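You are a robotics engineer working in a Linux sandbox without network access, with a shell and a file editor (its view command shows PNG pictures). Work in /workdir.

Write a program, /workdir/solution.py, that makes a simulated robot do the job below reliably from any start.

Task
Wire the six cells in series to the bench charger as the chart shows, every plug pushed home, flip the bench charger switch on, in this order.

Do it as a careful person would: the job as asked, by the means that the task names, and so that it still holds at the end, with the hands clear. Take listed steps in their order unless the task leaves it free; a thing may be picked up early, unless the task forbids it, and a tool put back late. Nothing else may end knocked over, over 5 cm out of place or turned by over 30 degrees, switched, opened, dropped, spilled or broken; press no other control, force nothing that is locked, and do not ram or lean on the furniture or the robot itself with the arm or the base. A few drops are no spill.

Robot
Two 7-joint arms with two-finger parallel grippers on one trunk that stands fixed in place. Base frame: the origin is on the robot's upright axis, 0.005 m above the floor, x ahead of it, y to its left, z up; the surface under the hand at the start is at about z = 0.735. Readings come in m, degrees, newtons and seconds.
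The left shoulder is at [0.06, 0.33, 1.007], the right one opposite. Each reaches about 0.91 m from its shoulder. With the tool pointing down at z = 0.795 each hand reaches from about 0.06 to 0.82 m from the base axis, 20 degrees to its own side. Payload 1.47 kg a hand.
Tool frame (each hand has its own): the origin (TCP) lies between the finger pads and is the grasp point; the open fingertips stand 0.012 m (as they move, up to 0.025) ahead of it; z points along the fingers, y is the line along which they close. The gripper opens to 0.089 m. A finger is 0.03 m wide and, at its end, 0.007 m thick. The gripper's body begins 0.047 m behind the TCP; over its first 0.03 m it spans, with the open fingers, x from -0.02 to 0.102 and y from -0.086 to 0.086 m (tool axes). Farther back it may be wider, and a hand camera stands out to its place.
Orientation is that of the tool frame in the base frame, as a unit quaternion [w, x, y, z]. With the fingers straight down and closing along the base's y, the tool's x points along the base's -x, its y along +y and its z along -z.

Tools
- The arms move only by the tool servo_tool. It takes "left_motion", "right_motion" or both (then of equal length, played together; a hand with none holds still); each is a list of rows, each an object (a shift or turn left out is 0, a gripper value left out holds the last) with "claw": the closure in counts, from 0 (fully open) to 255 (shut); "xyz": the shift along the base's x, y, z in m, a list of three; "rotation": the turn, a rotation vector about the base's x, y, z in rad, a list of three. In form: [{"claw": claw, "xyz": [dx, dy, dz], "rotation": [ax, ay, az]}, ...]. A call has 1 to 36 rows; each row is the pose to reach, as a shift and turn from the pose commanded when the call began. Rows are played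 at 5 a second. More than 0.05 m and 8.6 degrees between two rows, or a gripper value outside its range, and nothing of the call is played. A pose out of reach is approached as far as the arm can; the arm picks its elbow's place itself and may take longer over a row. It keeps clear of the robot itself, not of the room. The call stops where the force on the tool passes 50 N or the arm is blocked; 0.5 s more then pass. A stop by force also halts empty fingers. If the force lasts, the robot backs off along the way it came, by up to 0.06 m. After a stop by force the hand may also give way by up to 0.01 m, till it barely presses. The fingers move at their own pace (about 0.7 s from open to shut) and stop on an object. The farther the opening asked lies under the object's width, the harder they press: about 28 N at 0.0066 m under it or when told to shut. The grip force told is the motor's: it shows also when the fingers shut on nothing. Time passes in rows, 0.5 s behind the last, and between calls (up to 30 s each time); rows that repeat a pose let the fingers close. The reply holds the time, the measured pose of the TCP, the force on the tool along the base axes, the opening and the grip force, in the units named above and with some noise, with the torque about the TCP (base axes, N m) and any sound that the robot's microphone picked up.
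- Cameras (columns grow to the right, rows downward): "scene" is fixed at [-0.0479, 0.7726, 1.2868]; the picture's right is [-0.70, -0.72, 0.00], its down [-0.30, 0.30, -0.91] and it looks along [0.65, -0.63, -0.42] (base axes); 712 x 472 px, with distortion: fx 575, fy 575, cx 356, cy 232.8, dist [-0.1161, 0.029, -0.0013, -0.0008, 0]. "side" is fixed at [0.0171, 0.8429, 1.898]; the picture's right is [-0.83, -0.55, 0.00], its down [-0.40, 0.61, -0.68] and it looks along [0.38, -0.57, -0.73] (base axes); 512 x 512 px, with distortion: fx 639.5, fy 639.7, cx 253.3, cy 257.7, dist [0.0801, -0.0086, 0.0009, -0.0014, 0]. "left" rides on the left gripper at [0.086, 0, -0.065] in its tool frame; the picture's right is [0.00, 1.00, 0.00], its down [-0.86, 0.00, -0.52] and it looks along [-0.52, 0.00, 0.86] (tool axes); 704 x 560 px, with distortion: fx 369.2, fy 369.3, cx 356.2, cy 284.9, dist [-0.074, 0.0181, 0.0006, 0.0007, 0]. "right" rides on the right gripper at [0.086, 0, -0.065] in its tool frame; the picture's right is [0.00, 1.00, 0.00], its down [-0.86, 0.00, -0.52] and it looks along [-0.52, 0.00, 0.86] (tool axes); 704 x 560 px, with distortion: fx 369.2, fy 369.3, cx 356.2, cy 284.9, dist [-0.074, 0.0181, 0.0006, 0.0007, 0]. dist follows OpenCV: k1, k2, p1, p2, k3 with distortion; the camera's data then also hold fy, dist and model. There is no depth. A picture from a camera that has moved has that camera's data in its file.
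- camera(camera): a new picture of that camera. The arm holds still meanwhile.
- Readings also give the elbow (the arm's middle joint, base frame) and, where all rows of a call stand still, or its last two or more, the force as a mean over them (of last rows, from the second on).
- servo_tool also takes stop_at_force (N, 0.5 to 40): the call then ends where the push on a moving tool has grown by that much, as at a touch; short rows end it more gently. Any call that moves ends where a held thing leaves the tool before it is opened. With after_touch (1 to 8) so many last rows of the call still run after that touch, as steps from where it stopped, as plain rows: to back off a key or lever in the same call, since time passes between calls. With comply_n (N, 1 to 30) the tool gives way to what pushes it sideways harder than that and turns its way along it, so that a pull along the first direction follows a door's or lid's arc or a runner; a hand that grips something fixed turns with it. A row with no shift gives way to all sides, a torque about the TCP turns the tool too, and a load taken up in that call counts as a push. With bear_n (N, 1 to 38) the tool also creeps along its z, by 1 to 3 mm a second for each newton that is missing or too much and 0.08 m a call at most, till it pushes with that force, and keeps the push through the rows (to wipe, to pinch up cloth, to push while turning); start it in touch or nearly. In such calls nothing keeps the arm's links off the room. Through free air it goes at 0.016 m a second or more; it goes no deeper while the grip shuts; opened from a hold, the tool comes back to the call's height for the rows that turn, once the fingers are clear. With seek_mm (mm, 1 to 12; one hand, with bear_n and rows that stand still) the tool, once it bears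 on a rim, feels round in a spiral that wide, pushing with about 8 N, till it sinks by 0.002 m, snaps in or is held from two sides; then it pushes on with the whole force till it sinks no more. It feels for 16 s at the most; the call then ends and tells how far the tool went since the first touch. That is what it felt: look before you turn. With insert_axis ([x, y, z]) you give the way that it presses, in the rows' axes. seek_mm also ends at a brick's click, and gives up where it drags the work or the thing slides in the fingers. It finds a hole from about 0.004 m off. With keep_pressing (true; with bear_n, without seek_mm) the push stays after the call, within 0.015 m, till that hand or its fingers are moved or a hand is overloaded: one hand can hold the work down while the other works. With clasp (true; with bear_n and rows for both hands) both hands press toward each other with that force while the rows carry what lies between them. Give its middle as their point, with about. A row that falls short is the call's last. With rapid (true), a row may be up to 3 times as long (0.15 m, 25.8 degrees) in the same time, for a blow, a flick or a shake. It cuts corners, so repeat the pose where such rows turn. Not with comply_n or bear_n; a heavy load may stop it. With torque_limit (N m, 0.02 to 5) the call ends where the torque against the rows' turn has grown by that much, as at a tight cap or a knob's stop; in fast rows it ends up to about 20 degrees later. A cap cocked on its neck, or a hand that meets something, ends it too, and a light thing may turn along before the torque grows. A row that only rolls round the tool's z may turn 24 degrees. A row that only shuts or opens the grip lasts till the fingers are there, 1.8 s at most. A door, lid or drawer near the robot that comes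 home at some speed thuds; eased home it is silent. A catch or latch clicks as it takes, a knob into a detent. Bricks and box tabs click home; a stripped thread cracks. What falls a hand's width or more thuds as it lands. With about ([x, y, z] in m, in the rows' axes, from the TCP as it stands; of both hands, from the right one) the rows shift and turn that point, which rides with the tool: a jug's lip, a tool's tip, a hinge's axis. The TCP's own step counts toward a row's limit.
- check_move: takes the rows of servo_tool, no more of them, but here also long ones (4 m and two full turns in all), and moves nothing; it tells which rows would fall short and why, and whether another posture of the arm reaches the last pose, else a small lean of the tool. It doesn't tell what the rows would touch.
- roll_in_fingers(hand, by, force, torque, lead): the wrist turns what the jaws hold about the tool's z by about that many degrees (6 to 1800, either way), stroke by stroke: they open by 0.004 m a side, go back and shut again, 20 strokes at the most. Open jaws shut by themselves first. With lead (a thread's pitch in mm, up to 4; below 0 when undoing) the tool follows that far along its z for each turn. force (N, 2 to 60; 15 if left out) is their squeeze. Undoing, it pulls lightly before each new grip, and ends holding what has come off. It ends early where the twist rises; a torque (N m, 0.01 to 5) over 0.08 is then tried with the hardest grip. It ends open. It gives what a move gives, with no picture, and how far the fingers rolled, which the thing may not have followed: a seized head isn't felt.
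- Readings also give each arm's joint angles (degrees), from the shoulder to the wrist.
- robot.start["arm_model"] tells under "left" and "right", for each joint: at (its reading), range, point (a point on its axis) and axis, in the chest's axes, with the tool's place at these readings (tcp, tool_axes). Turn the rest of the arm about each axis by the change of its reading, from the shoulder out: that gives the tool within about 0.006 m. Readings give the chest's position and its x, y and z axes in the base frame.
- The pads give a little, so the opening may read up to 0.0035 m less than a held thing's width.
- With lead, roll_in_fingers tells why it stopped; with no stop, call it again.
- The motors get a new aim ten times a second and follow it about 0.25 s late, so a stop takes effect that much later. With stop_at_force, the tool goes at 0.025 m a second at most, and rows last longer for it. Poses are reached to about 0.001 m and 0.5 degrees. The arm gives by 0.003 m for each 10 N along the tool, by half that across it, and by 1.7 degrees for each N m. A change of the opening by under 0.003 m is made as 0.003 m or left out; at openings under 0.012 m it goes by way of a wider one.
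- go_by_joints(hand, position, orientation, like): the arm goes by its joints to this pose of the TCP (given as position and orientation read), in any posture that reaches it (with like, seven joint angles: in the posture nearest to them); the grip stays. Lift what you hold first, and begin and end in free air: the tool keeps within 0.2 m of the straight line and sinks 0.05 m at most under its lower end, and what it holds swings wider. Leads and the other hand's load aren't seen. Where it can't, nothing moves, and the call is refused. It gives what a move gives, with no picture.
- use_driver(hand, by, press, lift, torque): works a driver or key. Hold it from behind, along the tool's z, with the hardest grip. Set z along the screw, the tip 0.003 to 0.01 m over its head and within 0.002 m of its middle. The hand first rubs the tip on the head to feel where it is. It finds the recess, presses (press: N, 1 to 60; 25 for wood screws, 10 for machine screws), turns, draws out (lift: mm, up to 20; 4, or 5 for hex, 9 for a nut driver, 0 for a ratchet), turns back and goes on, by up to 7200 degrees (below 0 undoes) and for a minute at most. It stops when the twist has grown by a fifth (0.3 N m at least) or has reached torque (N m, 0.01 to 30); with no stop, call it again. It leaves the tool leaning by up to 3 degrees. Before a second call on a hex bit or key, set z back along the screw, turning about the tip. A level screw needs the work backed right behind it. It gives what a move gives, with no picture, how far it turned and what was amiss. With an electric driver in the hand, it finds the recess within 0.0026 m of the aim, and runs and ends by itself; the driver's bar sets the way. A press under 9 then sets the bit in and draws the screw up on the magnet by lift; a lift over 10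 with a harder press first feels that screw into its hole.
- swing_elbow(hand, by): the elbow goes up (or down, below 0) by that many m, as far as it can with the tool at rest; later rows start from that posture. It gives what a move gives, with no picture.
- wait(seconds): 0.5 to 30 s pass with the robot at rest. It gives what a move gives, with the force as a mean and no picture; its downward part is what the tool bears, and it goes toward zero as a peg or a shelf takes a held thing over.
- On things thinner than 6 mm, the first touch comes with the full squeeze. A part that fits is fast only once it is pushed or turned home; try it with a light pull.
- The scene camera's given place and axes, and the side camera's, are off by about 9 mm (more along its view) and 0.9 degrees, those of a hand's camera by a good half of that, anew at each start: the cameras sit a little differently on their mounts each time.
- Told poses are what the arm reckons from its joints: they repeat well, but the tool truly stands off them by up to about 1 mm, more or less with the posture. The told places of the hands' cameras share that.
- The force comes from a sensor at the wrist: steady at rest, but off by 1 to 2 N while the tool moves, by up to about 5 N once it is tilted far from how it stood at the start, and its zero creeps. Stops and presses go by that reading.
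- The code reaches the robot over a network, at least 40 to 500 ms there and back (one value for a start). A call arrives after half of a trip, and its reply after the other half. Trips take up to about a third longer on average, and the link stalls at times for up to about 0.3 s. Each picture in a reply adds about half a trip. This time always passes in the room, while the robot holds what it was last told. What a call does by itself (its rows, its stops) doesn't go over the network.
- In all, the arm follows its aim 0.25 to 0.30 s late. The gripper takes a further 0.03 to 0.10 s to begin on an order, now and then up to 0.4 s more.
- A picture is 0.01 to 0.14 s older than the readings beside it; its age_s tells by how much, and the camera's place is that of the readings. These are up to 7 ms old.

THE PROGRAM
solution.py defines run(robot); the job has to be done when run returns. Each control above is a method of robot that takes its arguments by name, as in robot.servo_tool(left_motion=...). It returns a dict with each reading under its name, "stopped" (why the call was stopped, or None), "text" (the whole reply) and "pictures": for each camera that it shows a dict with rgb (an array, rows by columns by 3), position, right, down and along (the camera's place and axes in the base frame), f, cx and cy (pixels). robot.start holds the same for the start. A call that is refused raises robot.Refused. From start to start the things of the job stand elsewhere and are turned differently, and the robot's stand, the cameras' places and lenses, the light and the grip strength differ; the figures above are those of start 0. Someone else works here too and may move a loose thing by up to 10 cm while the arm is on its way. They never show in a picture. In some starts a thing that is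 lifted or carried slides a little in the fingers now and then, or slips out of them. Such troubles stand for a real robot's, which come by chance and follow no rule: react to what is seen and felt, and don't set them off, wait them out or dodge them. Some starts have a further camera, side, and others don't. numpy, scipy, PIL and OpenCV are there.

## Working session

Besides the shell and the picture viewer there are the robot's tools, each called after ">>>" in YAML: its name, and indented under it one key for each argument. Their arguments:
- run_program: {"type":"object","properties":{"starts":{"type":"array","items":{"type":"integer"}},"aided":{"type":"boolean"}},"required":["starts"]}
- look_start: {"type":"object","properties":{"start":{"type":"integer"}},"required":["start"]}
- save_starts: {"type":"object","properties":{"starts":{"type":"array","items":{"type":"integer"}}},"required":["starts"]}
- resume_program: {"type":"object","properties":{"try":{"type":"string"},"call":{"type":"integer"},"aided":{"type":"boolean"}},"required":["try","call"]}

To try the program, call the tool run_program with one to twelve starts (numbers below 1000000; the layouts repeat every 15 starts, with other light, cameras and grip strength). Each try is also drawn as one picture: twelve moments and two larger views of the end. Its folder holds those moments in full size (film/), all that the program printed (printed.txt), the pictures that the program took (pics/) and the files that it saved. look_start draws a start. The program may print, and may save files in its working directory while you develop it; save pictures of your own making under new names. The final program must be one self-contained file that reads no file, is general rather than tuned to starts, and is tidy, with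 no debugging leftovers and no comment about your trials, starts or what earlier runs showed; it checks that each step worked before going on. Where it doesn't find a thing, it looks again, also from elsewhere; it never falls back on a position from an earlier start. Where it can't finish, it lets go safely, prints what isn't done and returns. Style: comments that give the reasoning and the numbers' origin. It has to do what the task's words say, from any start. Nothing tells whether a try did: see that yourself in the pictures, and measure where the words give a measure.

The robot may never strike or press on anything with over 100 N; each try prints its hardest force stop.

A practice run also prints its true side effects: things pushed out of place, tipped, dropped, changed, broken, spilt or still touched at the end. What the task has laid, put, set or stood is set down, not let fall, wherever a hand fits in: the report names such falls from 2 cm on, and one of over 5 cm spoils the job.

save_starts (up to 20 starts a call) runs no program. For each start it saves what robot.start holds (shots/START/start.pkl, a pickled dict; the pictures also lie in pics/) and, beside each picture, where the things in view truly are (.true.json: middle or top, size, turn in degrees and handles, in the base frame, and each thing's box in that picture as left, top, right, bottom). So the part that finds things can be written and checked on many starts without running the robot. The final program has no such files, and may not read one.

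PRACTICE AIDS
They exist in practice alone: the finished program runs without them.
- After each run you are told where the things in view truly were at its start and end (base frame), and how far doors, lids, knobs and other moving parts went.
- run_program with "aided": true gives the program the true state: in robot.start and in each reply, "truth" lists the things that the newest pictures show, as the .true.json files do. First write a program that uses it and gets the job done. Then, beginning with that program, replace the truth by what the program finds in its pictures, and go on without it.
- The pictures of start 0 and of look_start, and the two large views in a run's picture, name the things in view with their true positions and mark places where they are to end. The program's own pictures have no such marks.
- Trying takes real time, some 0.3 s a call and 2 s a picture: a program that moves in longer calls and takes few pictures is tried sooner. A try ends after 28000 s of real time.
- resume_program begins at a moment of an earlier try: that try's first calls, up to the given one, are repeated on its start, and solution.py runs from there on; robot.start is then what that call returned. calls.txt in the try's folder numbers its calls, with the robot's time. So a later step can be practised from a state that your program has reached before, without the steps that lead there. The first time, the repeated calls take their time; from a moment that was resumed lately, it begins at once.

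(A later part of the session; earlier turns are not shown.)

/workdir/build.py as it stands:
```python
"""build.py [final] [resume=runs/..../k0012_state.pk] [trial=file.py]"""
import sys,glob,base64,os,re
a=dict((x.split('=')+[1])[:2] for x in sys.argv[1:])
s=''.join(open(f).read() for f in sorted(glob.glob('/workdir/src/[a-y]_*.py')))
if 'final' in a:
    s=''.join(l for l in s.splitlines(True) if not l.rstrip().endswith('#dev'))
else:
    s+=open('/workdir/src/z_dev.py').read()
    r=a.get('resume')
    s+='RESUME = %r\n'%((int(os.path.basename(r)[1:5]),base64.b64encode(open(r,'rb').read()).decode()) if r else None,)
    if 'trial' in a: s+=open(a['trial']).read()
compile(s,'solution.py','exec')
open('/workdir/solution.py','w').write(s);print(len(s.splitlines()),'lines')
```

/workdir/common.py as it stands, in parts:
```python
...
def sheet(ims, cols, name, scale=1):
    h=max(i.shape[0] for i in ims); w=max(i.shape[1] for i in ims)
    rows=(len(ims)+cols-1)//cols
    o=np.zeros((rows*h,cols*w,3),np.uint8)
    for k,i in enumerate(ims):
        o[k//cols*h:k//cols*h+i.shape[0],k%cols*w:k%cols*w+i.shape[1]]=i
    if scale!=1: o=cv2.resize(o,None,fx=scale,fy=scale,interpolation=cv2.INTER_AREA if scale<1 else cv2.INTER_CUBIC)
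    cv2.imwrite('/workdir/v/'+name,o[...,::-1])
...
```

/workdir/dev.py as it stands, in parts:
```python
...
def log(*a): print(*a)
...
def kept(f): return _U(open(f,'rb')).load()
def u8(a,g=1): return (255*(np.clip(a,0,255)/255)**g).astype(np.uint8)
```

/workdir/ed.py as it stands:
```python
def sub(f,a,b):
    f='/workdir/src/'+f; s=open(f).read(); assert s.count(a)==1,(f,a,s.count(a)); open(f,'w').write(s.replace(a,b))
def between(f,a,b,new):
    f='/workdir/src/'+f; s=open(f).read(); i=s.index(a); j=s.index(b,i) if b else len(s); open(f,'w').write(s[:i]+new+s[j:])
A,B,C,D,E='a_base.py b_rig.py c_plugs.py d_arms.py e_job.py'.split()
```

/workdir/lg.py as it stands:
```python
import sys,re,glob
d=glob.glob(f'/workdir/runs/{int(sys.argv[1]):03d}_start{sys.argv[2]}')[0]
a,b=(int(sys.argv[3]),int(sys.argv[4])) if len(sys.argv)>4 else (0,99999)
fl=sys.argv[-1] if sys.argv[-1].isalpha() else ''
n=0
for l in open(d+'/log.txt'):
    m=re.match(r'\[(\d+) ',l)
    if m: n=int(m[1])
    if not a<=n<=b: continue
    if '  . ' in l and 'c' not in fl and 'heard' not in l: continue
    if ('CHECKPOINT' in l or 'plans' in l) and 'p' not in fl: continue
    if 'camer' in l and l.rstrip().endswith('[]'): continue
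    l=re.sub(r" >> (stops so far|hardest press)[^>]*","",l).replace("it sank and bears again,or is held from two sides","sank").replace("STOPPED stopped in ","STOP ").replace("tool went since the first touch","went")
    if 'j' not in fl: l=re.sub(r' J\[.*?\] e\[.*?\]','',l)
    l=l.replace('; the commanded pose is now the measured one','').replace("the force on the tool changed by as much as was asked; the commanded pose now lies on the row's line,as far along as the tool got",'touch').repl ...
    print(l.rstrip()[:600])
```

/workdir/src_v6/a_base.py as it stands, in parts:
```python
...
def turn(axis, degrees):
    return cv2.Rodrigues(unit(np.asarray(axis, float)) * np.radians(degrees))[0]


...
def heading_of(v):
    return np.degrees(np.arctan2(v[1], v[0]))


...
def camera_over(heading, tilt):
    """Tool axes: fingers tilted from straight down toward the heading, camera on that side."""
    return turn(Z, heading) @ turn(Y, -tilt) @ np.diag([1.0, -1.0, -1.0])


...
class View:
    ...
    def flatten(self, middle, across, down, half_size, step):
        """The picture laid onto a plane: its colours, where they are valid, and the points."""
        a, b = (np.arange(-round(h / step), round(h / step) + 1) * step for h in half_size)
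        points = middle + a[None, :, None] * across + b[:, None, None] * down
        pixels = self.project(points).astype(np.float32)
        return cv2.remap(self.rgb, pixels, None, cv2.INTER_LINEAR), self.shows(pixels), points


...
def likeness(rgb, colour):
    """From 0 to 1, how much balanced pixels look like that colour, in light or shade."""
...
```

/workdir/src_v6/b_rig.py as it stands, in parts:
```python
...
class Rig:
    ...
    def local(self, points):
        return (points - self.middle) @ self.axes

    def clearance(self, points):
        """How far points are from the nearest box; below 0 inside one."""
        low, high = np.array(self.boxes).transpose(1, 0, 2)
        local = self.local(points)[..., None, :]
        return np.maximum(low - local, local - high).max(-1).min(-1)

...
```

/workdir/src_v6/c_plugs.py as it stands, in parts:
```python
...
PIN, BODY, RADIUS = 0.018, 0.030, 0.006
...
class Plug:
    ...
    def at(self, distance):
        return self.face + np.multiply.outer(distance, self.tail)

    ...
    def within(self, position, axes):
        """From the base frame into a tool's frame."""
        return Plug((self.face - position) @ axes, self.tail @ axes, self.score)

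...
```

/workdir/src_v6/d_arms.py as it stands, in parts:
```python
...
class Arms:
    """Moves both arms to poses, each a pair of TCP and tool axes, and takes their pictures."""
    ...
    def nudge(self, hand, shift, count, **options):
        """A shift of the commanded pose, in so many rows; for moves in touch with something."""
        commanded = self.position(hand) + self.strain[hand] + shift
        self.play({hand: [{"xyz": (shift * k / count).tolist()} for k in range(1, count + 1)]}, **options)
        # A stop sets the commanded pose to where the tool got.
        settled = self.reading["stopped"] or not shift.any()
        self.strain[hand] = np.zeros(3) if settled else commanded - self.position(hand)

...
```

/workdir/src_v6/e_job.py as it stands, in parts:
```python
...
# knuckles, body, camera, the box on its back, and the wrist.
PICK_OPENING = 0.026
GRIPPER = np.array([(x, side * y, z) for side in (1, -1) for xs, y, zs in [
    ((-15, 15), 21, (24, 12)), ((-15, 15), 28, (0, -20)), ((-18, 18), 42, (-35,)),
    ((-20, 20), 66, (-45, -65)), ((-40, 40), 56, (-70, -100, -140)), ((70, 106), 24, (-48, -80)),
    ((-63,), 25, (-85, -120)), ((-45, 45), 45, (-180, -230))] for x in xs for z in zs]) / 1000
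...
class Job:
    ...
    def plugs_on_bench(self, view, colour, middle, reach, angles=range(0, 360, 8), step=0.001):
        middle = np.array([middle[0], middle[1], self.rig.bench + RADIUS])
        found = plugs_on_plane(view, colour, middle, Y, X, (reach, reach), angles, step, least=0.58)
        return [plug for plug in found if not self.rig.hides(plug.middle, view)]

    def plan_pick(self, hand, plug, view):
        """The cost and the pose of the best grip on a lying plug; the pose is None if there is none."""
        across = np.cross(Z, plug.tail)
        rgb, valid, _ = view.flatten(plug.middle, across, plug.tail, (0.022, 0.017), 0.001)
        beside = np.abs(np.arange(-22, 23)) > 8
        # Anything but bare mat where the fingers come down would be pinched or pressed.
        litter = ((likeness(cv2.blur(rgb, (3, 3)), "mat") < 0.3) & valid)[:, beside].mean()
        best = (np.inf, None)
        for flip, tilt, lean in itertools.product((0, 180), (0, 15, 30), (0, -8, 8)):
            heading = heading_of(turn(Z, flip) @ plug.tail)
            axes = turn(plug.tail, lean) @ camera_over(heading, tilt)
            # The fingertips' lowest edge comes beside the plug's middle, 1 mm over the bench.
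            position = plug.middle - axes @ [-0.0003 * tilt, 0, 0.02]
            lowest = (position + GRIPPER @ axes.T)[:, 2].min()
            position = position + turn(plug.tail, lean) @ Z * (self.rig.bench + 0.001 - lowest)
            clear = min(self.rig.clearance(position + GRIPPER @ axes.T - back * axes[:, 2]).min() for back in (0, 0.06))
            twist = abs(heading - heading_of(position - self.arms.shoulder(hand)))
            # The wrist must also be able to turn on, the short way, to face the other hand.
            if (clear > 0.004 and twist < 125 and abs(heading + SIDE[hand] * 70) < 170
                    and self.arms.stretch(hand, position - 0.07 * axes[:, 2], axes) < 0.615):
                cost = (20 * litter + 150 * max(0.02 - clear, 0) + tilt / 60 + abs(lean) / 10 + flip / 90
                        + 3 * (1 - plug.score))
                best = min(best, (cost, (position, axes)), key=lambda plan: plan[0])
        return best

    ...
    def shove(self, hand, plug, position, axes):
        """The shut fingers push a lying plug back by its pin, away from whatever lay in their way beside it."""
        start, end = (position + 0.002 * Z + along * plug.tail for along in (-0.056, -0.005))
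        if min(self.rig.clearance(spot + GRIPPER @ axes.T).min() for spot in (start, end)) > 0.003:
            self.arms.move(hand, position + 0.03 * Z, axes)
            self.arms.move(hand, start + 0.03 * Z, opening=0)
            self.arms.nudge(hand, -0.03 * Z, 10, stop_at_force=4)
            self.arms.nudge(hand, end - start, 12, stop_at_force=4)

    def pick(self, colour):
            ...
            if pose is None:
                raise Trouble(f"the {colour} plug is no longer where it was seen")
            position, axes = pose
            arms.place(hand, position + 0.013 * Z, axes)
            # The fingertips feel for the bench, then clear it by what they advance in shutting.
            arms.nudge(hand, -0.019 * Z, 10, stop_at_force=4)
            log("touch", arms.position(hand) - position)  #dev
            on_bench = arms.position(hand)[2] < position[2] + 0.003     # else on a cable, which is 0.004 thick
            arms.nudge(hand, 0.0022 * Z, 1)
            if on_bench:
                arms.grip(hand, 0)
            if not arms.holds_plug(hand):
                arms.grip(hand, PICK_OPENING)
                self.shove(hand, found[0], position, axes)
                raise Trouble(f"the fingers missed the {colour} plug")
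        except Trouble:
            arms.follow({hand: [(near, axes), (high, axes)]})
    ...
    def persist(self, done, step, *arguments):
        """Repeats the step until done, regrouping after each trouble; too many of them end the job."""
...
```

```bash
cd /workdir && python lg.py 40 124 33 112 c | cut -c1-220 | grep -v -E "wait"; echo; python lg.py 40 137 33 100 c | cut -c1-260
```

```text
[33 46]   . go_by  4s | R [0.5503,-0.3228,1.0498] F[0.2,0.0,-0.2] op 0.0887/0
[34 48]   . servo  1s | R [0.5505,-0.3236,1.0499] F[0.1,0.1,-0.1] op 0.0887/0
[36 51]   . servo  3s | R [0.5014,-0.3278,0.8237] F[0.1,0.0,0.0] op 0.0260/0
[37 51] close [Plug([ 0.522  -0.3278  0.744 ], [1. 0. 0.], 0.99)]
[38 54]   . servo  2s | R [0.5349,-0.3284,0.7802] F[0.0,-0.1,0.0] op 0.0260/0
[39 55]   . servo  1s | R [0.5343,-0.3276,0.7802] F[0.0,-0.2,0.0] op 0.0260/0
[40 57]   . servo {'stop_at_force': 4} 4s | R [0.5353,-0.3274,0.7712] F[-0.1,-0.1,0.5] op 0.0260/0 STOP row 7 (right hand): touch
[40 57] touch [0.0005 0.0004 0.0039]
[41 58]   . servo  3s | R [0.535,-0.3275,0.7728] F[0.1,0.0,-0.2] op 0.0260/0
[42 59]   . servo  1s | R [0.5351,-0.3275,0.773] F[0.1,0.0,-0.1] op 0.0260/0
[43 60]   . servo  2s | R [0.5349,-0.3276,0.7972] F[0.1,0.0,-0.2] op 0.0260/0
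[44 62]   . servo  2s | R [0.4784,-0.328,0.7991] F[0.1,0.0,0.2] op 0.0000/23
[45 65]   . servo {'stop_at_force': 4} 5s | R [0.48,-0.3273,0.7747] F[0.9,0.5,1.8] op 0.0000/23 STOP row 10 (right hand): touch
[46 68]   . servo {'stop_at_force': 4} 9s | R [0.5191,-0.328,0.7748] F[0.1,0.0,0.1] op 0.0000/23 STOP row 11 (right hand): touch
[47 71]   . servo  4s | R [0.5028,-0.328,0.9577] F[-0.2,0.0,0.0] op 0.0000/23
[47 71] TROUBLE the fingers missed the red plug
[52 73]   . servo  1s | R [0.5028,-0.3279,0.9575] F[-0.1,0.0,-0.1] op 0.0400/0
[53 75]   . servo  2s | R [0.4773,-0.3277,1.0008] F[0.2,0.2,-0.2] op 0.0400/0
[54 76]   . go_by  1s | R [0.5006,-0.328,1.0381] F[0.3,0.1,0.0] op 0.0400/0
[55 79]   . servo  3s | L [0.3799,0.3404,1.1007] F[-0.3,-0.1,-0.2] op 0.0395/0
[56 80]   . go_by  1s | L [0.5003,0.3403,1.1007] F[0.3,-0.2,0.0] op 0.0395/0
[57 81]   . go_by  1s | R [0.5495,-0.3237,1.0498] F[0.2,0.0,0.0] op 0.0400/0
[58 83]   . servo  1s | R [0.5496,-0.3238,1.05] F[0.1,0.0,-0.1] op 0.0887/0
[60 86]   . servo  2s | R [0.5077,-0.3287,0.8232] F[0.2,0.0,0.0] op 0.0260/0
[61 86] close [Plug([ 0.526  -0.3288  0.744 ], [1. 0. 0.], 0.98)]
[62 88]   . servo  1s | R [0.539,-0.3283,0.781] F[0.1,0.1,0.1] op 0.0260/0
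[63 90]   . servo  2s | R [0.5386,-0.3291,0.7798] F[0.3,0.2,0.1] op 0.0260/0
[64 92]   . servo  1s | R [0.5386,-0.3291,0.7799] F[0.1,0.2,0.2] op 0.0260/0
[65 94]   . servo {'stop_at_force': 4} 3s | R [0.5387,-0.329,0.7709] F[-0.2,0.0,0.5] op 0.0260/0 STOP row 8 (right hand): touch
[65 94] touch [-0.0001 -0.0002  0.0036]
[66 94]   . servo  2s | R [0.5387,-0.3284,0.7727] F[0.1,0.2,0.1] op 0.0260/0
[67 95]   . servo  1s | R [0.5388,-0.3285,0.7727] F[0.1,0.2,0.0] op 0.0260/0
[68 97]   . servo  2s | R [0.5383,-0.3294,0.7973] F[0.1,0.1,-0.1] op 0.0260/0
[69 99]   . servo  1s | R [0.4834,-0.3293,0.7991] F[0.0,0.1,-0.1] op 0.0000/22
[70 102]   . servo {'stop_at_force': 4} 5s | R [0.484,-0.3287,0.7755] F[0.9,0.6,1.5] op 0.0000/23 STOP row 10 (right hand): touch
[71 105]   . servo {'stop_at_force': 4} 9s | R [0.5275,-0.3287,0.7752] F[0.1,0.2,-0.1] op 0.0000/23 STOP row 12 (right hand): touch
[72 107]   . servo  3s | R [0.5068,-0.3285,0.9577] F[0.0,0.1,-0.1] op 0.0000/22
[72 107] TROUBLE the fingers missed the red plug
[77 110]   . servo  1s | R [0.5067,-0.3286,0.9574] F[0.0,0.1,-0.2] op 0.0400/0
[78 112]   . servo  1s | R [0.4821,-0.3287,1.0012] F[0.1,0.1,-0.1] op 0.0400/0
[79 113]   . go_by  1s | R [0.5,-0.3291,1.0381] F[-0.1,0.3,0.0] op 0.0400/0
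[80 114]   . servo  1s | L [0.5001,0.3404,1.1005] F[0.2,0.3,-0.3] op 0.0395/0
[81 115]   . go_by  1s | L [0.5001,0.3404,1.1006] F[0.1,0.3,-0.4] op 0.0395/0
[82 116]   . go_by  1s | R [0.5502,-0.3235,1.05] F[0.2,-0.1,0.0] op 0.0400/0
[83 118]   . servo  1s | R [0.5503,-0.3236,1.0497] F[0.0,0.1,0.0] op 0.0887/0
[85 121]   . servo  2s | R [0.5149,-0.3297,0.8235] F[0.1,0.2,0.0] op 0.0260/0
[86 121] close [Plug([ 0.534  -0.3283  0.744 ], [ 0.999 -0.035  0.   ], 0.97)]
[87 123]   . servo  1s | R [0.5472,-0.3293,0.7806] F[0.0,0.2,0.0] op 0.0260/0
[88 125]   . servo  1s | R [0.5469,-0.3283,0.7806] F[0.1,0.2,-0.1] op 0.0260/0
[89 127]   . servo {'stop_at_force': 4} 3s | R [0.5469,-0.3287,0.7676] F[0.2,0.3,0.1] op 0.0260/0 STOP row 10 (right hand): touch
[89 127] touch [0.0001 0.     0.0003]
[90 128]   . servo  1s | R [0.5468,-0.3287,0.7695] F[0.1,0.3,-0.1] op 0.0260/0
[91 129]   . servo  2s | R [0.5468,-0.3287,0.7694] F[0.2,0.2,-0.1] op 0.0120/28
[92 135]   . servo  13s | R [0.4,-0.3295,1.1987] F[0.3,0.1,-0.3] op 0.0120/28
[93 139]   . servo  9s | R [0.4393,-0.0045,1.2419] F[0.2,0.2,-0.2] op 0.0120/28
[94 141]   . go_by  4s | L [0.414,0.1775,0.9018] F[0.3,0.2,-0.5] op 0.0395/0
[95 143]   . servo  3s | L [0.4142,0.1777,0.902] F[0.2,0.2,-0.5] op 0.0887/0
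[96 143] hanging Plug([0.4374 0.0499 0.8578], [0. 0. 1.], 0.98) guess [0.44  0.07  0.868]
[98 144] hanging Plug([0.4374 0.0499 0.8578], [0. 0. 1.], 0.98) guess [0.44  0.07  0.868]
[99 147]   . servo  3s | L [0.4421,0.1102,0.8915] F[0.0,0.1,-0.3] op 0.0700/0
[100 147] hanging Plug([0.4356 0.0568 0.8582], [0. 0. 1.], 0.99) guess [0.4374 0.0499 0.8728]
[101 149]   . servo  3s | L [0.4111,0.1125,0.8917] F[0.1,0.2,-0.3] op 0.0700/0
[102 149] hanging Plug([0.4415 0.0452 0.8574], [0. 0. 1.], 0.96) guess [0.4356 0.0568 0.8732]
[102 149] fit Plug([0.4353 0.0558 0.8592], [0.014 0.045 0.999], 1.00) from Plug([0.4356 0.0568 0.8582], [0. 0. 1.], 0.00)
[103 151]   . servo  2s | L [0.4165,0.0984,0.8932] F[0.7,0.3,-0.6] op 0.0400/0
[104 153]   . servo  3s | L [0.4314,0.0672,0.8925] F[0.4,0.0,-0.4] op 0.0400/0
[105 153] hanging Plug([0.4364 0.0548 0.8581], [0. 0. 1.], 0.97) guess [0.4355 0.0565 0.8742]
[105 153] between Plug([0.4352 0.0559 0.859 ], [0.031 0.019 0.999], 1.00) moved [ 0.0003 -0.0005 -0.0002]
[106 155]   . servo  2s | L [0.4309,0.0674,0.8926] F[-0.1,0.0,-0.2] op 0.0115/28
[107 159]   . servo  11s | R [0.4202,-0.0925,0.9884] F[0.1,0.3,0.0] op 0.0120/27 | L [0.4205,0.0676,1.1081] F[0.2,0.1,-0.5] op 0.0115/28
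[108 161]   . servo  4s | R [0.4203,-0.0926,0.9884] F[0.1,0.3,0.3] op 0.0495/0
[109 163]   . servo  5s | R [0.4002,-0.2226,1.0284] F[0.0,0.3,0.0] op 0.0495/0
[110 167]   . servo  8s | L [0.4581,0.0815,1.2479] F[0.0,0.2,-0.5] op 0.0115/28
[111 169]   . go_by  5s | R [0.329,0.0546,0.9667] F[0.1,0.4,0.0] op 0.0495/0
[112 170]   . servo  3s | R [0.3292,0.0537,0.9666] F[0.1,0.3,-0.1] op 0.0887/0

[33 48]   . go_by  4s | R [0.5505,-0.2792,1.0501] F[-0.3,0.0,0.2] op 0.0888/0
[34 49]   . servo  1s | R [0.5507,-0.2789,1.0501] F[-0.2,0.0,0.0] op 0.0888/0
[36 52]   . servo  3s | R [0.5269,-0.3,0.8189] F[0.1,-0.1,0.1] op 0.0260/0
[37 52] close [Plug([ 0.547  -0.2894  0.7376], [0.999 0.035 0.   ], 0.98)]
[38 54]   . servo  1s | R [0.5597,-0.2936,0.7768] F[0.3,-0.4,-0.1] op 0.0260/0
[39 56]   . servo  1s | R [0.5601,-0.2923,0.7761] F[0.3,-0.1,-0.2] op 0.0260/0
[40 58]   . servo {'stop_at_force': 4} 3s | R [0.5601,-0.2923,0.7656] F[-0.4,0.4,1.4] op 0.0260/0 STOP row 8 (right hand): touch
[40 58] touch [0.0002 0.0003 0.0021]
[41 59]   . servo  2s | R [0.5598,-0.2926,0.7669] F[0.1,0.2,0.1] op 0.0260/0
[42 61]   . servo  2s | R [0.5604,-0.2918,0.7703] F[-0.4,0.1,5.9] op 0.0000/22
[43 62]   . servo  3s | R [0.5602,-0.2918,0.7706] F[0.0,0.0,-0.2] op 0.0260/0
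[44 64]   . servo  1s | R [0.5595,-0.2927,0.79] F[0.0,0.0,-0.1] op 0.0260/0
[45 66]   . servo  1s | R [0.5037,-0.295,0.796] F[0.1,-0.2,-0.2] op 0.0000/23
[46 68]   . servo {'stop_at_force': 4} 2s | R [0.5043,-0.2946,0.7655] F[-0.1,0.0,-0.4] op 0.0000/23
[47 71]   . servo {'stop_at_force': 4} 6s | R [0.544,-0.2934,0.7661] F[-0.3,0.1,0.5] op 0.0000/22 STOP row 11 (right hand): touch
[48 74]   . servo  4s | R [0.5276,-0.3,0.9514] F[0.0,0.0,-0.1] op 0.0000/23
[48 74] TROUBLE the fingers missed the red plug
[52 76]   . wait {'seconds': 0.5} 1s | R [0.5276,-0.3,0.9513] F[0.1,0.0,-0.2] op 0.0000/22 | L [0.3802,0.3402,1.1001] F[-0.4,0.2,0.1] op 0.0888/0
[53 77]   . servo  1s | R [0.5276,-0.3,0.9513] F[0.0,0.0,-0.2] op 0.0399/0
[54 79]   . servo  2s | R [0.5021,-0.307,0.9942] F[-0.1,-0.3,-0.1] op 0.0399/0
[55 81]   . servo  2s | R [0.4997,-0.3071,1.032] F[0.1,-0.1,-0.3] op 0.0399/0
[56 82]   . servo  2s | L [0.3803,0.3402,1.1001] F[-0.3,0.2,-0.2] op 0.0403/0
[57 84]   . go_by  2s | L [0.4994,0.3408,1.1007] F[-0.5,0.0,-0.5] op 0.0403/0
[58 86]   . go_by  1s | R [0.5505,-0.2792,1.0499] F[0.2,-0.1,-0.1] op 0.0399/0
[59 87]   . servo  1s | R [0.55,-0.2788,1.05] F[0.1,-0.3,-0.3] op 0.0888/0
[61 91]   . servo  3s | R [0.5305,-0.299,0.8189] F[-0.2,0.1,0.1] op 0.0256/0
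[62 91] close [Plug([ 0.55   -0.2869  0.7376], [1. 0. 0.], 0.99)]
[63 93]   . servo  1s | R [0.563,-0.2896,0.7769] F[-0.2,-0.1,-0.2] op 0.0256/0
[64 95]   . servo  2s | R [0.5621,-0.2909,0.7769] F[-0.2,-0.3,-0.2] op 0.0256/0
[65 96]   . servo  1s | R [0.5637,-0.2903,0.7759] F[-0.2,-0.2,0.1] op 0.0256/0
[66 99]   . servo {'stop_at_force': 4} 4s | R [0.564,-0.2906,0.764] F[0.0,-0.3,0.1] op 0.0256/0 STOP row 8 (right hand): touch
[66 99] touch [ 0.0012 -0.0001  0.0005]
[67 100]   . servo  2s | R [0.5637,-0.2906,0.7659] F[-0.2,-0.4,-0.3] op 0.0256/0
[68 101]   . servo  3s | R [0.5637,-0.2906,0.7659] F[-0.2,-0.5,-0.4] op 0.0107/28
[69 106]   . servo  11s | R [0.3993,-0.2985,1.1918] F[0.0,-0.6,-0.8] op 0.0107/28
[70 110]   . servo  8s | R [0.3886,0.0185,1.2395] F[0.1,-0.3,-0.5] op 0.0107/28
[71 113]   . go_by  5s | L [0.4139,0.1773,0.8955] F[-0.5,0.1,-0.3] op 0.0403/0
[72 115]   . servo  2s | L [0.4139,0.1772,0.8955] F[-0.6,0.0,-0.3] op 0.0884/0
[73 115] hanging Plug([0.4361 0.043  0.8483], [0. 0. 1.], 0.94) guess [0.44   0.07   0.8616]
[74 116]   . wait {'seconds': 0.5} 2s | R [0.3885,0.0183,1.2394] F[0.3,-0.2,-0.6] op 0.0107/28 | L [0.4139,0.1772,0.8955] F[-0.9,-0.1,-0.4] op 0.0884/0
[75 116] hanging Plug([0.4361 0.043  0.8483], [0. 0. 1.], 0.94) guess [0.44   0.07   0.8616]
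[76 119]   . servo  3s | L [0.4415,0.1035,0.8821] F[-1.0,0.9,-0.3] op 0.0703/0
[77 119] hanging Plug([0.4334 0.0669 0.8522], [0. 0. 1.], 0.94) guess [0.4361 0.043  0.8633]
[78 122]   . servo  3s | L [0.4081,0.122,0.8864] F[-0.6,0.6,0.0] op 0.0703/0
[79 122] hanging Plug([0.4372 0.051  0.8499], [0. 0. 1.], 0.95) guess [0.4334 0.0669 0.8672]
[79 122] fit Plug([0.4323 0.0605 0.8523], [0.035 0.027 0.999], 0.94) from Plug([0.4327 0.0616 0.8514], [0. 0. 1.], 0.00)
[80 124]   . servo  2s | L [0.4144,0.1031,0.8861] F[-1.0,0.2,-0.1] op 0.0403/0
[81 126]   . servo  2s | L [0.4288,0.0708,0.8854] F[-0.8,0.2,-0.1] op 0.0403/0
[82 126] hanging Plug([0.4378 0.052  0.8493], [0. 0. 1.], 0.95) guess [0.4328 0.0609 0.8673]
[82 126] between Plug([0.4326 0.0611 0.8524], [ 0.052 -0.007  0.999], 0.94) moved [ 0.0006 -0.      0.    ]
[83 128]   . servo  3s | L [0.4288,0.0708,0.8854] F[-0.7,0.2,0.0] op 0.0115/28
[84 131]   . servo  7s | R [0.4192,-0.0883,0.9834] F[-0.2,-0.6,-0.1] op 0.0000/22 | L [0.4201,0.0709,1.1006] F[-1.0,0.4,-0.4] op 0.0115/28 STOP row 14 (right hand): the held thing left the tool
[84 131] TROUBLE a move of the right and left hand fell short (stopped in row 14 (right hand): the held thing left the tool)
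[88 133]   . wait {'seconds': 0.5} 2s | R [0.4195,-0.0883,0.9838] F[0.0,-0.5,-0.1] op 0.0000/22 | L [0.4202,0.071,1.1004] F[-1.2,0.1,-0.1] op 0.0115/28
[89 134]   . servo  3s | R [0.4195,-0.0883,0.9837] F[-0.1,-0.6,-0.2] op 0.0399/0
[90 136]   . servo  4s | R [0.4191,-0.0882,1.033] F[-0.1,-0.3,-0.6] op 0.0399/0
[91 138]   . go_by  4s | R [0.4991,-0.1989,1.0328] F[0.0,-0.3,-0.1] op 0.0399/0
[92 142]   . servo  8s | L [0.4575,0.0808,1.2411] F[-0.3,-0.4,-0.3] op 0.0115/28
[93 145]   . go_by  6s | R [0.3297,0.0533,0.961] F[0.0,-0.2,-0.1] op 0.0399/0
[94 146]   . servo  3s | R [0.3297,0.0534,0.9609] F[0.1,-0.2,-0.1] op 0.0888/0
[95 146] hanging Plug([0.415  0.0471 0.9004], [-0.006 -0.104  0.995], 0.87) guess [0.44   0.05   0.9266]
[96 148]   . wait {'seconds': 0.5} 4s | R [0.3297,0.0534,0.961] F[0.1,-0.3,-0.2] op 0.0888/0 | L [0.4577,0.081,1.241] F[0.1,-0.2,-0.7] op 0.0115/28
[97 148] hanging Plug([0.4676 0.0318 0.9014], [-0.006 -0.104  0.995], 0.92) guess [0.44   0.05   0.9266]
[98 152]   . wait {'seconds': 2.3} 7s | R [0.3297,0.0534,0.961] F[0.2,-0.2,-0.2] op 0.0888/0 | L [0.4576,0.081,1.241] F[0.1,0.0,-0.9] op 0.0115/27
[99 152] hanging Plug([0.4401 0.0466 0.8996], [-0.006 -0.104  0.995], 0.92) guess [0.44   0.05   0.9266]
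[100 156]   . wait {'seconds': 2.6} 3s | R [0.3297,0.0534,0.961] F[0.1,-0.3,-0.1] op 0.0888/0 | L [0.4576,0.081,1.241] F[0.0,0.3,-0.8] op 0.0115/28
```

```bash
cd /workdir && cat tv.py dev.py; ls runs/040_start124/*.pk | head -30; ls runs/040_start137/*.pk | head -30
```

```text
"""tv.py RUN START [CALL]: the pictures kept at a trouble"""
from dev import *
fs=sorted(glob.glob('runs/%03d_start%s/k*_trouble.pk'%(int(sys.argv[1]),sys.argv[2])))
if len(sys.argv)>3: fs=[min(fs,key=lambda f:abs(int(os.path.basename(f)[1:5])-int(c))) for c in sys.argv[3:]]
ims=[]
for f in fs:
    r,l,s=kept(f);print(f)
    up=lambda v:u8(v.rgb)[::-1,::-1] if v.axes[2,1]>0 else u8(v.rgb)
    ims+=[up(r),up(l),cv2.resize(s[:,60:653],(704,560))]
sheet(ims,3,'a.png',0.7)
import glob,pickle,json,time,sys,os
import numpy as np, cv2
np.set_printoptions(precision=4,suppress=True,linewidth=180)
def log(*a): print(*a)
for f in sorted(glob.glob('/workdir/src/[a-y]_*.py')): exec(compile(open(f).read(),f,'exec'))
from common import sheet,load
def views_of(d,lens=None):
    lens=lens or {h:Lens() for h in HANDS};V={}
    for f in sorted(glob.glob(d+'/p0*.pkl')):
        r=pickle.load(open(f,'rb'));h=list(r['pictures'])[0]
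        if h in HANDS: V[int(os.path.basename(f)[1:4])]=View(r['pictures'][h],lens[h],r.get('state',{}).get(h+'_opening',0.089)); V[int(os.path.basename(f)[1:4])].r=r
    return V,lens
def draw(v,plug,holder=None,half=110,k=2,gamma=0.7):
    c=v.project(plug.at(0.01));u0,v0=(c-half).astype(int)
    M=np.array([[k,0,-k*u0],[0,k,-k*v0]],float)
    o=cv2.warpAffine((255*(v.rgb.clip(0,255)/255)**gamma).astype(np.uint8),M,(2*half*k,2*half*k),flags=cv2.INTER_CUBIC)
    P,N=outline(plug,v);px=v.project(P);ok=v.shows(px,2)&~behind_fingers(P,v,holder)
    for p,g in zip(px,ok): cv2.circle(o,tuple(np.round((p-[u0,v0])*k*16).astype(int).tolist()),16,(255,255,0) if g else (255,0,255),-1,cv2.LINE_AA,4)
    return o
def keep(*a): pass
class _U(pickle.Unpickler):
    def persistent_load(self,p): return globals()[p[1]] if p[0]=='class' else cv2.imdecode(np.frombuffer(p[1],np.uint8),1)
def kept(f): return _U(open(f,'rb')).load()
def u8(a,g=1): return (255*(np.clip(a,0,255)/255)**g).astype(np.uint8)
runs/040_start124/k0000_state.pk
runs/040_start124/k0032_calib.pk
runs/040_start124/k0032_state.pk
runs/040_start124/k0035_bench.pk
runs/040_start124/k0037_close.pk
runs/040_start124/k0050_trouble.pk
runs/040_start124/k0056_state.pk
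runs/040_start124/k0059_bench.pk
runs/040_start124/k0061_close.pk
runs/040_start124/k0075_trouble.pk
runs/040_start124/k0081_state.pk
runs/040_start124/k0084_bench.pk
runs/040_start124/k0086_close.pk
runs/040_start124/k0092_state.pk
runs/040_start124/k0096_hang.pk
runs/040_start124/k0098_hang.pk
runs/040_start124/k0100_hang.pk
runs/040_start124/k0102_fit.pk
runs/040_start124/k0102_hang.pk
runs/040_start124/k0105_between.pk
runs/040_start124/k0105_hang.pk
runs/040_start124/k0106_state.pk
runs/040_start124/k0109_state.pk
runs/040_start124/k0113_hang.pk
runs/040_start124/k0115_hang.pk
runs/040_start124/k0117_hang.pk
runs/040_start124/k0119_hang.pk
runs/040_start124/k0121_hang.pk
runs/040_start124/k0123_hang.pk
runs/040_start124/k0125_hang.pk
runs/040_start137/k0000_state.pk
runs/040_start137/k0032_calib.pk
runs/040_start137/k0032_state.pk
runs/040_start137/k0035_bench.pk
runs/040_start137/k0037_close.pk
runs/040_start137/k0051_trouble.pk
runs/040_start137/k0057_state.pk
runs/040_start137/k0060_bench.pk
runs/040_start137/k0062_close.pk
runs/040_start137/k0069_state.pk
runs/040_start137/k0073_hang.pk
runs/040_start137/k0075_hang.pk
runs/040_start137/k0077_hang.pk
runs/040_start137/k0079_fit.pk
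runs/040_start137/k0079_hang.pk
runs/040_start137/k0082_between.pk
runs/040_start137/k0082_hang.pk
runs/040_start137/k0083_state.pk
runs/040_start137/k0087_trouble.pk
runs/040_start137/k0091_state.pk
runs/040_start137/k0095_hang.pk
runs/040_start137/k0097_hang.pk
runs/040_start137/k0099_hang.pk
runs/040_start137/k0101_hang.pk
runs/040_start137/k0103_hang.pk
runs/040_start137/k0105_fit.pk
runs/040_start137/k0105_hang.pk
runs/040_start137/k0108_between.pk
runs/040_start137/k0108_hang.pk
runs/040_start137/k0110_between.pk
```

```bash
cd /workdir && python - <<'EOF'
from dev import *
ims=[]
for f in ['runs/040_start124/k0037_close.pk','runs/040_start124/k0086_close.pk','runs/040_start137/k0037_close.pk','runs/040_start137/k0062_close.pk']:
    v=kept(f)[0]; ims.append(u8(v.rgb,0.8))
sheet(ims,2,'a.png',0.85)
EOF
python - <<'EOF'
import glob,re
# pick statistics: touch height and opening after the grip
for d in sorted(glob.glob('/workdir/runs/040_*')+glob.glob('/workdir/runs/021_*')):
    L=open(d+'/log.txt').read().splitlines();o=[]
    for i,l in enumerate(L):
        if '] touch' in l:
            z=float(re.findall(r'-?\d+\.\d*(?:e-?\d+)?',l.split('touch')[1])[2]); op=re.search(r'op (\S+)/',L[i+2])
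            o.append('%4.1f/%4.1f'%(z*1e3,float(op[1])*1e3))
    print(d[-12:],*o)
EOF
```

```text
021_start114 -0.7/11.6 -0.8/11.9 -0.8/11.9 -0.4/11.9 -0.7/11.9 -0.5/11.9 -1.1/11.9
021_start115 -0.1/12.0 -0.0/12.0 -0.0/12.0 -0.2/12.0 -0.3/12.0 -0.0/12.0 -0.0/12.0
021_start116  0.4/11.9  0.6/11.9  0.5/11.9  0.4/11.9  0.4/11.9  0.5/11.9  0.5/11.9
021_start117  0.5/12.0  0.9/12.0  0.6/12.0  0.3/12.0  0.1/12.0  0.7/12.0  0.7/12.0
021_start118 -0.3/11.9 -0.1/11.9 -0.2/11.9 -0.1/11.9 -0.1/11.9 -0.4/11.9 -0.4/11.9
021_start119 -0.6/12.0 -1.5/12.0 -1.5/12.0 -0.6/12.0 -1.6/12.0 -1.8/12.0 -1.6/12.0
021_start120 -1.1/12.0 -0.8/12.0 -0.6/12.0 -1.1/12.0 -0.6/12.0 -0.4/12.0 -0.5/12.0
021_start121 -0.7/11.5 -0.0/11.9  0.1/11.9 -0.0/11.9  0.2/11.9 -0.3/11.9 -0.0/11.9
021_start122  0.7/10.9 -0.6/11.9 -0.5/11.9 -0.7/11.9 -0.5/11.9 -0.4/11.9 -0.4/11.9
021_start123  0.1/12.0  0.4/12.0  0.2/12.0  0.0/12.0  0.4/12.0  0.6/12.0 -0.3/11.6
040_start124  3.9/26.0  3.6/26.0  0.3/12.0  0.4/12.0  0.6/12.0  0.4/12.0  0.5/12.0  0.3/12.0  0.3/12.0
040_start125 -0.0/12.0  0.1/12.0  0.2/12.0  0.1/12.0 -0.1/12.0  0.3/12.0  0.0/12.0
040_start126 -0.0/12.1  0.2/12.1 -0.1/12.1 -0.0/12.1 -0.1/12.1 -0.1/12.1 -0.2/12.1
040_start127  0.4/12.0  0.3/11.5  0.3/12.0  0.2/12.0  0.1/11.5  0.2/12.0 -0.1/12.0
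040_start128 -0.2/11.9 -0.6/11.9 -0.3/11.9 -0.0/11.9 -0.5/11.9 -0.6/11.9 -0.8/11.9
040_start129  0.3/11.6  0.2/12.0  0.4/12.0  0.1/12.0  0.2/12.0  0.2/12.0 -0.4/11.6
040_start130 -0.0/12.0  1.4/12.0  1.1/12.0  0.3/12.0  0.7/12.0  1.1/12.0  1.0/12.0
040_start131 -1.2/11.9 -0.7/11.9 -0.8/11.9 -1.3/11.9 -0.6/11.9 -0.3/11.9 -0.4/11.9
040_start132 -0.1/11.9 -0.3/11.9 -0.2/11.9 -0.1/11.9 -1.1/11.9 -0.5/11.9 -0.5/11.9
040_start133  0.0/12.0 -0.5/12.0 -0.5/12.0  0.1/12.0 -0.6/12.0 -0.9/12.0 -0.9/12.0
040_start134 -0.3/11.9 -1.3/11.9 -0.8/11.9 -0.1/11.9 -1.1/11.9 -1.0/11.9 -0.9/11.9
040_start137  2.1/ 0.0  0.5/10.7 -0.3/12.0  0.0/12.0 -0.4/12.0 -0.3/12.0 -0.5/12.0 -0.5/12.0
```

View /workdir/v/a.png

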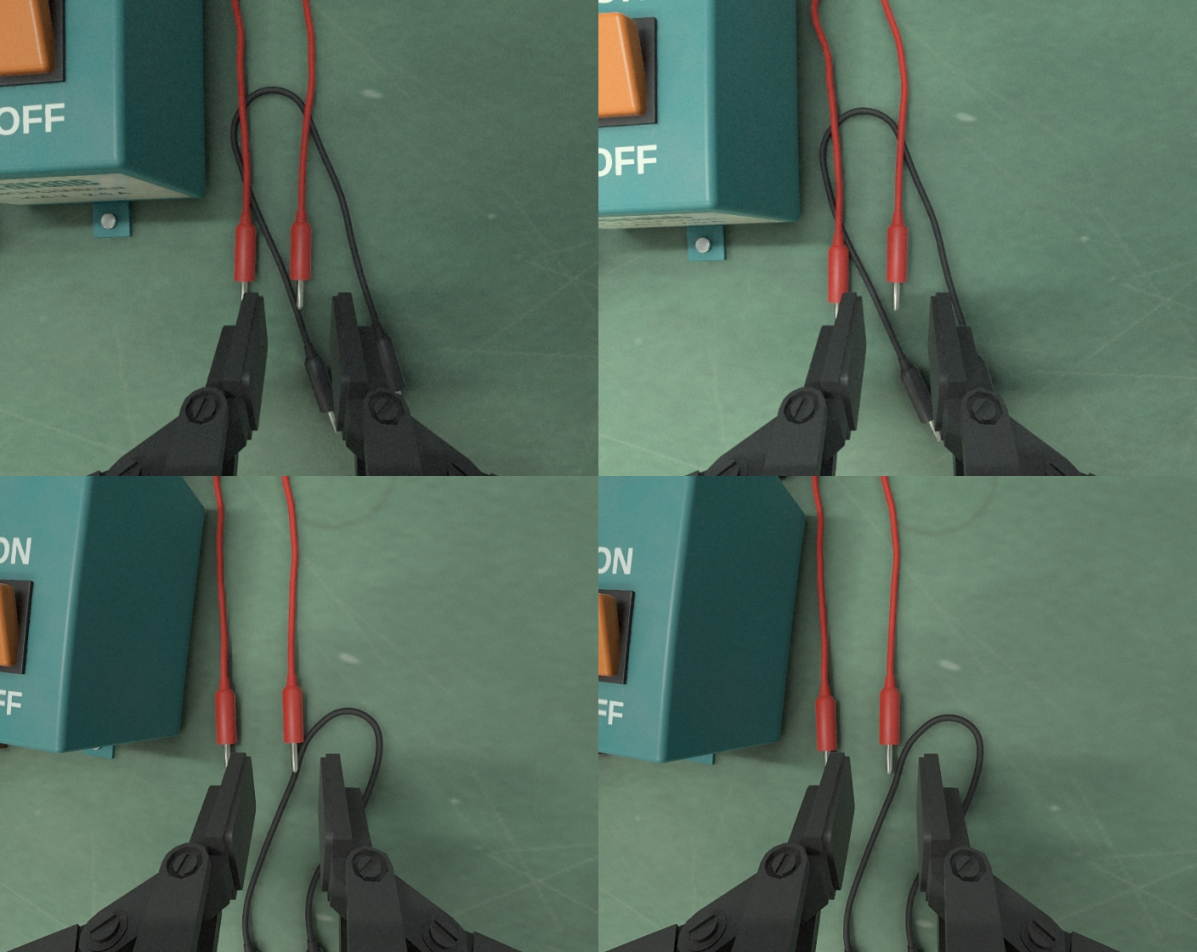

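```bash
cd /workdir && ls runs/040_start137 | grep -v "\.pk" ; python - <<'EOF'
from dev import *
import re
# clearance of the candidates in layout 2 and 4
for f in ['runs/040_start137/k0037_close.pk','runs/040_start124/k0037_close.pk']:
    v,col,rig,plug=kept(f)
    print(f,rig.local(plug.middle))
    for tilt in (0,15,30):
      o=[]
      for lean in (-8,-4,0,4,8):
        axes=turn(plug.tail,lean)@camera_over(heading_of(plug.tail),tilt)
        position=plug.middle-axes@[-0.0003*tilt,0,0.02]
        lowest=(position+GRIPPER@axes.T)[:,2].min()
        position=position+turn(plug.tail,lean)@Z*(rig.bench+0.001-lowest)
        o.append(min(rig.clearance(position+GRIPPER@axes.T-back*axes[:,2]).min() for back in (0,0.06)))
      print(tilt,np.array(o)*1000)
# which tilt and lean were used in all picks
for d in sorted(glob.glob('runs/040_*')):
    o=[]
    for f in sorted(glob.glob(d+'/k*_close.pk')):
        v,col,rig,plug=kept(f);a=v.tool_axes
        o.append('%s t%.0f l%.0f'%(col[:3],np.degrees(np.arcsin(a[2,0])),np.degrees(np.arcsin(a[2,1]))))
    print(d[-3:],' | '.join(o))
EOF
```

```text
calls.txt
film
film.png
log.txt
pics
printed.txt
solution.py
runs/040_start137/k0037_close.pk [-0.0451 -0.3572 -0.09  ]
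0 [-6.0241 -0.4092  5.3556 10.0535 15.2456]
15 [-4.8316  1.1959  6.8071 11.9696 17.6215]
30 [-1.3753  3.3286  8.3766 13.6464 19.4052]
runs/040_start124/k0037_close.pk [-0.1026 -0.341  -0.09  ]
0 [-7.4814 -3.9198  2.2507  8.6939 12.8867]
15 [12.7714 12.9831 13.1981 13.4217 16.683 ]
30 [20.0077 26.7685 29.3321 31.6477 34.2846]
124 red t30 l0 | red t30 l-0 | red t30 l0 | blu t0 l-0 | blu t0 l0 | bla t0 l0 | blu t-0 l-0 | blu t0 l-0 | blu t-0 l0
125 red t15 l0 | blu t0 l0 | blu t-0 l0 | bla t-0 l-0 | blu t0 l0 | blu t30 l-0 | blu t0 l8
126 red t-0 l-0 | blu t0 l0 | blu t0 l0 | bla t-0 l0 | blu t-0 l-0 | blu t0 l0 | blu t15 l0
127 red t0 l0 | blu t-0 l-0 | blu t0 l0 | bla t30 l-0 | blu t30 l0 | blu t15 l0 | blu t-0 l8
128 red t-0 l-0 | blu t0 l-0 | blu t-0 l0 | bla t0 l-0 | blu t-0 l-0 | blu t-0 l-0 | blu t15 l0
129 red t-0 l0 | blu t0 l-0 | blu t-0 l-0 | bla t0 l-0 | blu t30 l-0 | blu t0 l-0 | blu t-0 l8
130 red t30 l-0 | blu t0 l-0 | blu t0 l0 | bla t0 l0 | blu t30 l-0 | blu t-0 l-0 | blu t0 l0
131 red t15 l-0 | blu t0 l0 | blu t0 l0 | bla t-0 l0 | blu t-0 l-0 | blu t-0 l-0 | blu t15 l-0
132 red t-0 l0 | blu t-0 l-0 | blu t-0 l-0 | bla t15 l0 | blu t0 l8 | blu t0 l0 | blu t15 l-0
133 red t15 l-0 | blu t0 l-0 | blu t-0 l-0 | bla t0 l0 | blu t0 l0 | blu t15 l0 | blu t15 l0
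134 red t0 l0 | blu t0 l-0 | blu t30 l0 | bla t30 l0 | blu t0 l0 | blu t0 l-0 | blu t-0 l0
137 red t29 l-8 | red t30 l-8 | blu t-0 l0 | blu t-0 l0 | bla t-0 l0 | blu t-0 l0 | blu t15 l0 | blu t15 l0
```

```bash
cd /workdir && python - <<'EOF'
from ed import *
sub(E,'PICK_OPENING = 0.026\n','PICK_OPENING = 0.019    # 3.5 mm to spare on each side of a plug, and narrow enough to miss cables beside it\n')
sub(E,'((-15, 15), 21, (24, 12)), ((-15, 15), 28, (0, -20))','((-15, 15), 17, (24.5, 12)), ((-15, 15), 25, (0, -20))')
between(E,'''        across = np.cross(Z, plug.tail)
        rgb, valid, _''','''            lowest = (position''','''        rgb, valid, points = view.flatten(plug.middle, np.cross(Z, plug.tail), plug.tail, (0.022, 0.025), 0.001)
        # Anything but bare mat where the fingers come down would be pinched or pressed.
        beside = valid & (np.abs(np.arange(-22, 23)) > 8)
        litter = points[(likeness(cv2.blur(rgb, (3, 3)), "mat") < 0.3) & beside]
        best = (np.inf, None)
        for flip, tilt, lean, shift in itertools.product((0, 180), (0, 15, 30), (0, -4, 4, -8, 8), (0, 0.007)):
            heading = heading_of(turn(Z, flip) @ plug.tail)
            axes = turn(plug.tail, lean) @ camera_over(heading, tilt)
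            # The fingertips' lowest edge comes beside the plug's body, 1 mm over the bench.
            position = plug.at(BODY / 2 + shift) - axes @ [-0.0003 * tilt, 0, 0.02]
''')
between(E,'''                cost = (20 * litter''','''                best = min(best''','''                trodden = (np.abs((litter - position) @ axes) < [0.018, 0.02, 0.027]).all(1).sum()     # in mm2
                # Fingers that both tilt and lean get only a corner of their pads round the plug.
                cost = (0.01 * len(litter) + 0.04 * trodden + 150 * max(0.02 - clear, 0) + 3 * (1 - plug.score)
                        + tilt / 60 + abs(lean) * (0.1 + tilt / 200) + flip / 90 + 25 * shift)
''')
sub(E,'for along in (-0.056, -0.005)','for along in (-0.063, -0.005)')
sub(E,'arms.nudge(hand, 0.0022 * Z, 1)','arms.nudge(hand, 0.0016 * Z, 1)')
EOF
cat > tr_pick.py <<'EOF'
def trial(robot):
    job = Job(robot)
    job.persist(lambda: job.rig, job.find_rig)
    job.persist(lambda: job.grips, job.pick, "red")
EOF
python - <<'EOF'
from dev import *
class R: pass
for f in ['runs/040_start137/k0037_close.pk','runs/021_start122/k0037_close.pk','runs/040_start124/k0037_close.pk','runs/021_start119/k0037_close.pk']+sorted(glob.glob('runs/040_start12[79]/k*_close.pk')):
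    v,col,rig,plug=kept(f)
    j,a=kept(os.path.dirname(f)+'/k0032_state.pk')
    job=Job.__new__(Job);vars(job).update(j);job.arms=Arms.__new__(Arms);vars(job.arms).update(a)
    found=[p for p in job.plugs_on_bench(v,col,plug.middle,0.05,heading_of(plug.tail)+np.arange(-14,15,2)) if np.linalg.norm(p.middle-plug.middle)<0.015]
    c,(p,ax)=job.plan_pick('left' if col=='blue' else 'right',found[0],v)
    print(f[9:24],col,round(c,2),'t%.0f l%.0f'%(np.degrees(np.arcsin(ax[2,0])),np.degrees(np.arcsin(ax[2,1]))),'was t%.0f'%np.degrees(np.arcsin(v.tool_axes[2,0])),found[0].within(p,ax).middle)
EOF
python build.py trial=tr_pick.py
```

```text
start137/k0037_ red 3.03 t30 l0 was t29 [-0.016   0.      0.0181]
start122/k0037_ red 2.09 t-0 l-8 was t15 [0.     0.     0.0218]
start124/k0037_ red 2.1 t30 l0 was t30 [-0.016   0.      0.0181]
start119/k0037_ red 0.12 t0 l0 was t0 [0.     0.     0.0195]
start127/k0037_ red 0.38 t0 l0 was t0 [-0.     -0.      0.0195]
start127/k0117_ blue 0.35 t0 l0 was t-0 [0.     0.     0.0195]
start127/k0198_ blue 0.39 t0 l0 was t0 [ 0.     -0.      0.0195]
start127/k0271_ black 0.64 t30 l0 was t30 [-0.0099  0.      0.0216]
start127/k0355_ blue 1.16 t30 l0 was t30 [-0.0099  0.      0.0216]
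start127/k0426_ blue 0.59 t15 l0 was t15 [-0.005 -0.     0.022]
start127/k0500_ blue 1.4 t-0 l8 was t-0 [-0.     -0.      0.0218]
start129/k0037_ red 0.23 t0 l0 was t-0 [-0.      0.      0.0195]
start129/k0109_ blue 0.32 t0 l0 was t0 [ 0.     -0.      0.0195]
start129/k0182_ blue 0.28 t0 l0 was t-0 [-0.     -0.      0.0195]
start129/k0253_ black 0.47 t0 l0 was t0 [-0.      0.      0.0195]
start129/k0327_ blue 0.76 t30 l0 was t30 [-0.0099  0.      0.0216]
start129/k0450_ blue 0.31 t0 l0 was t0 [-0.     -0.      0.0195]
start129/k0525_ blue 0.72 t-0 l4 was t-0 [0.     0.     0.0207]
1572 lines
```

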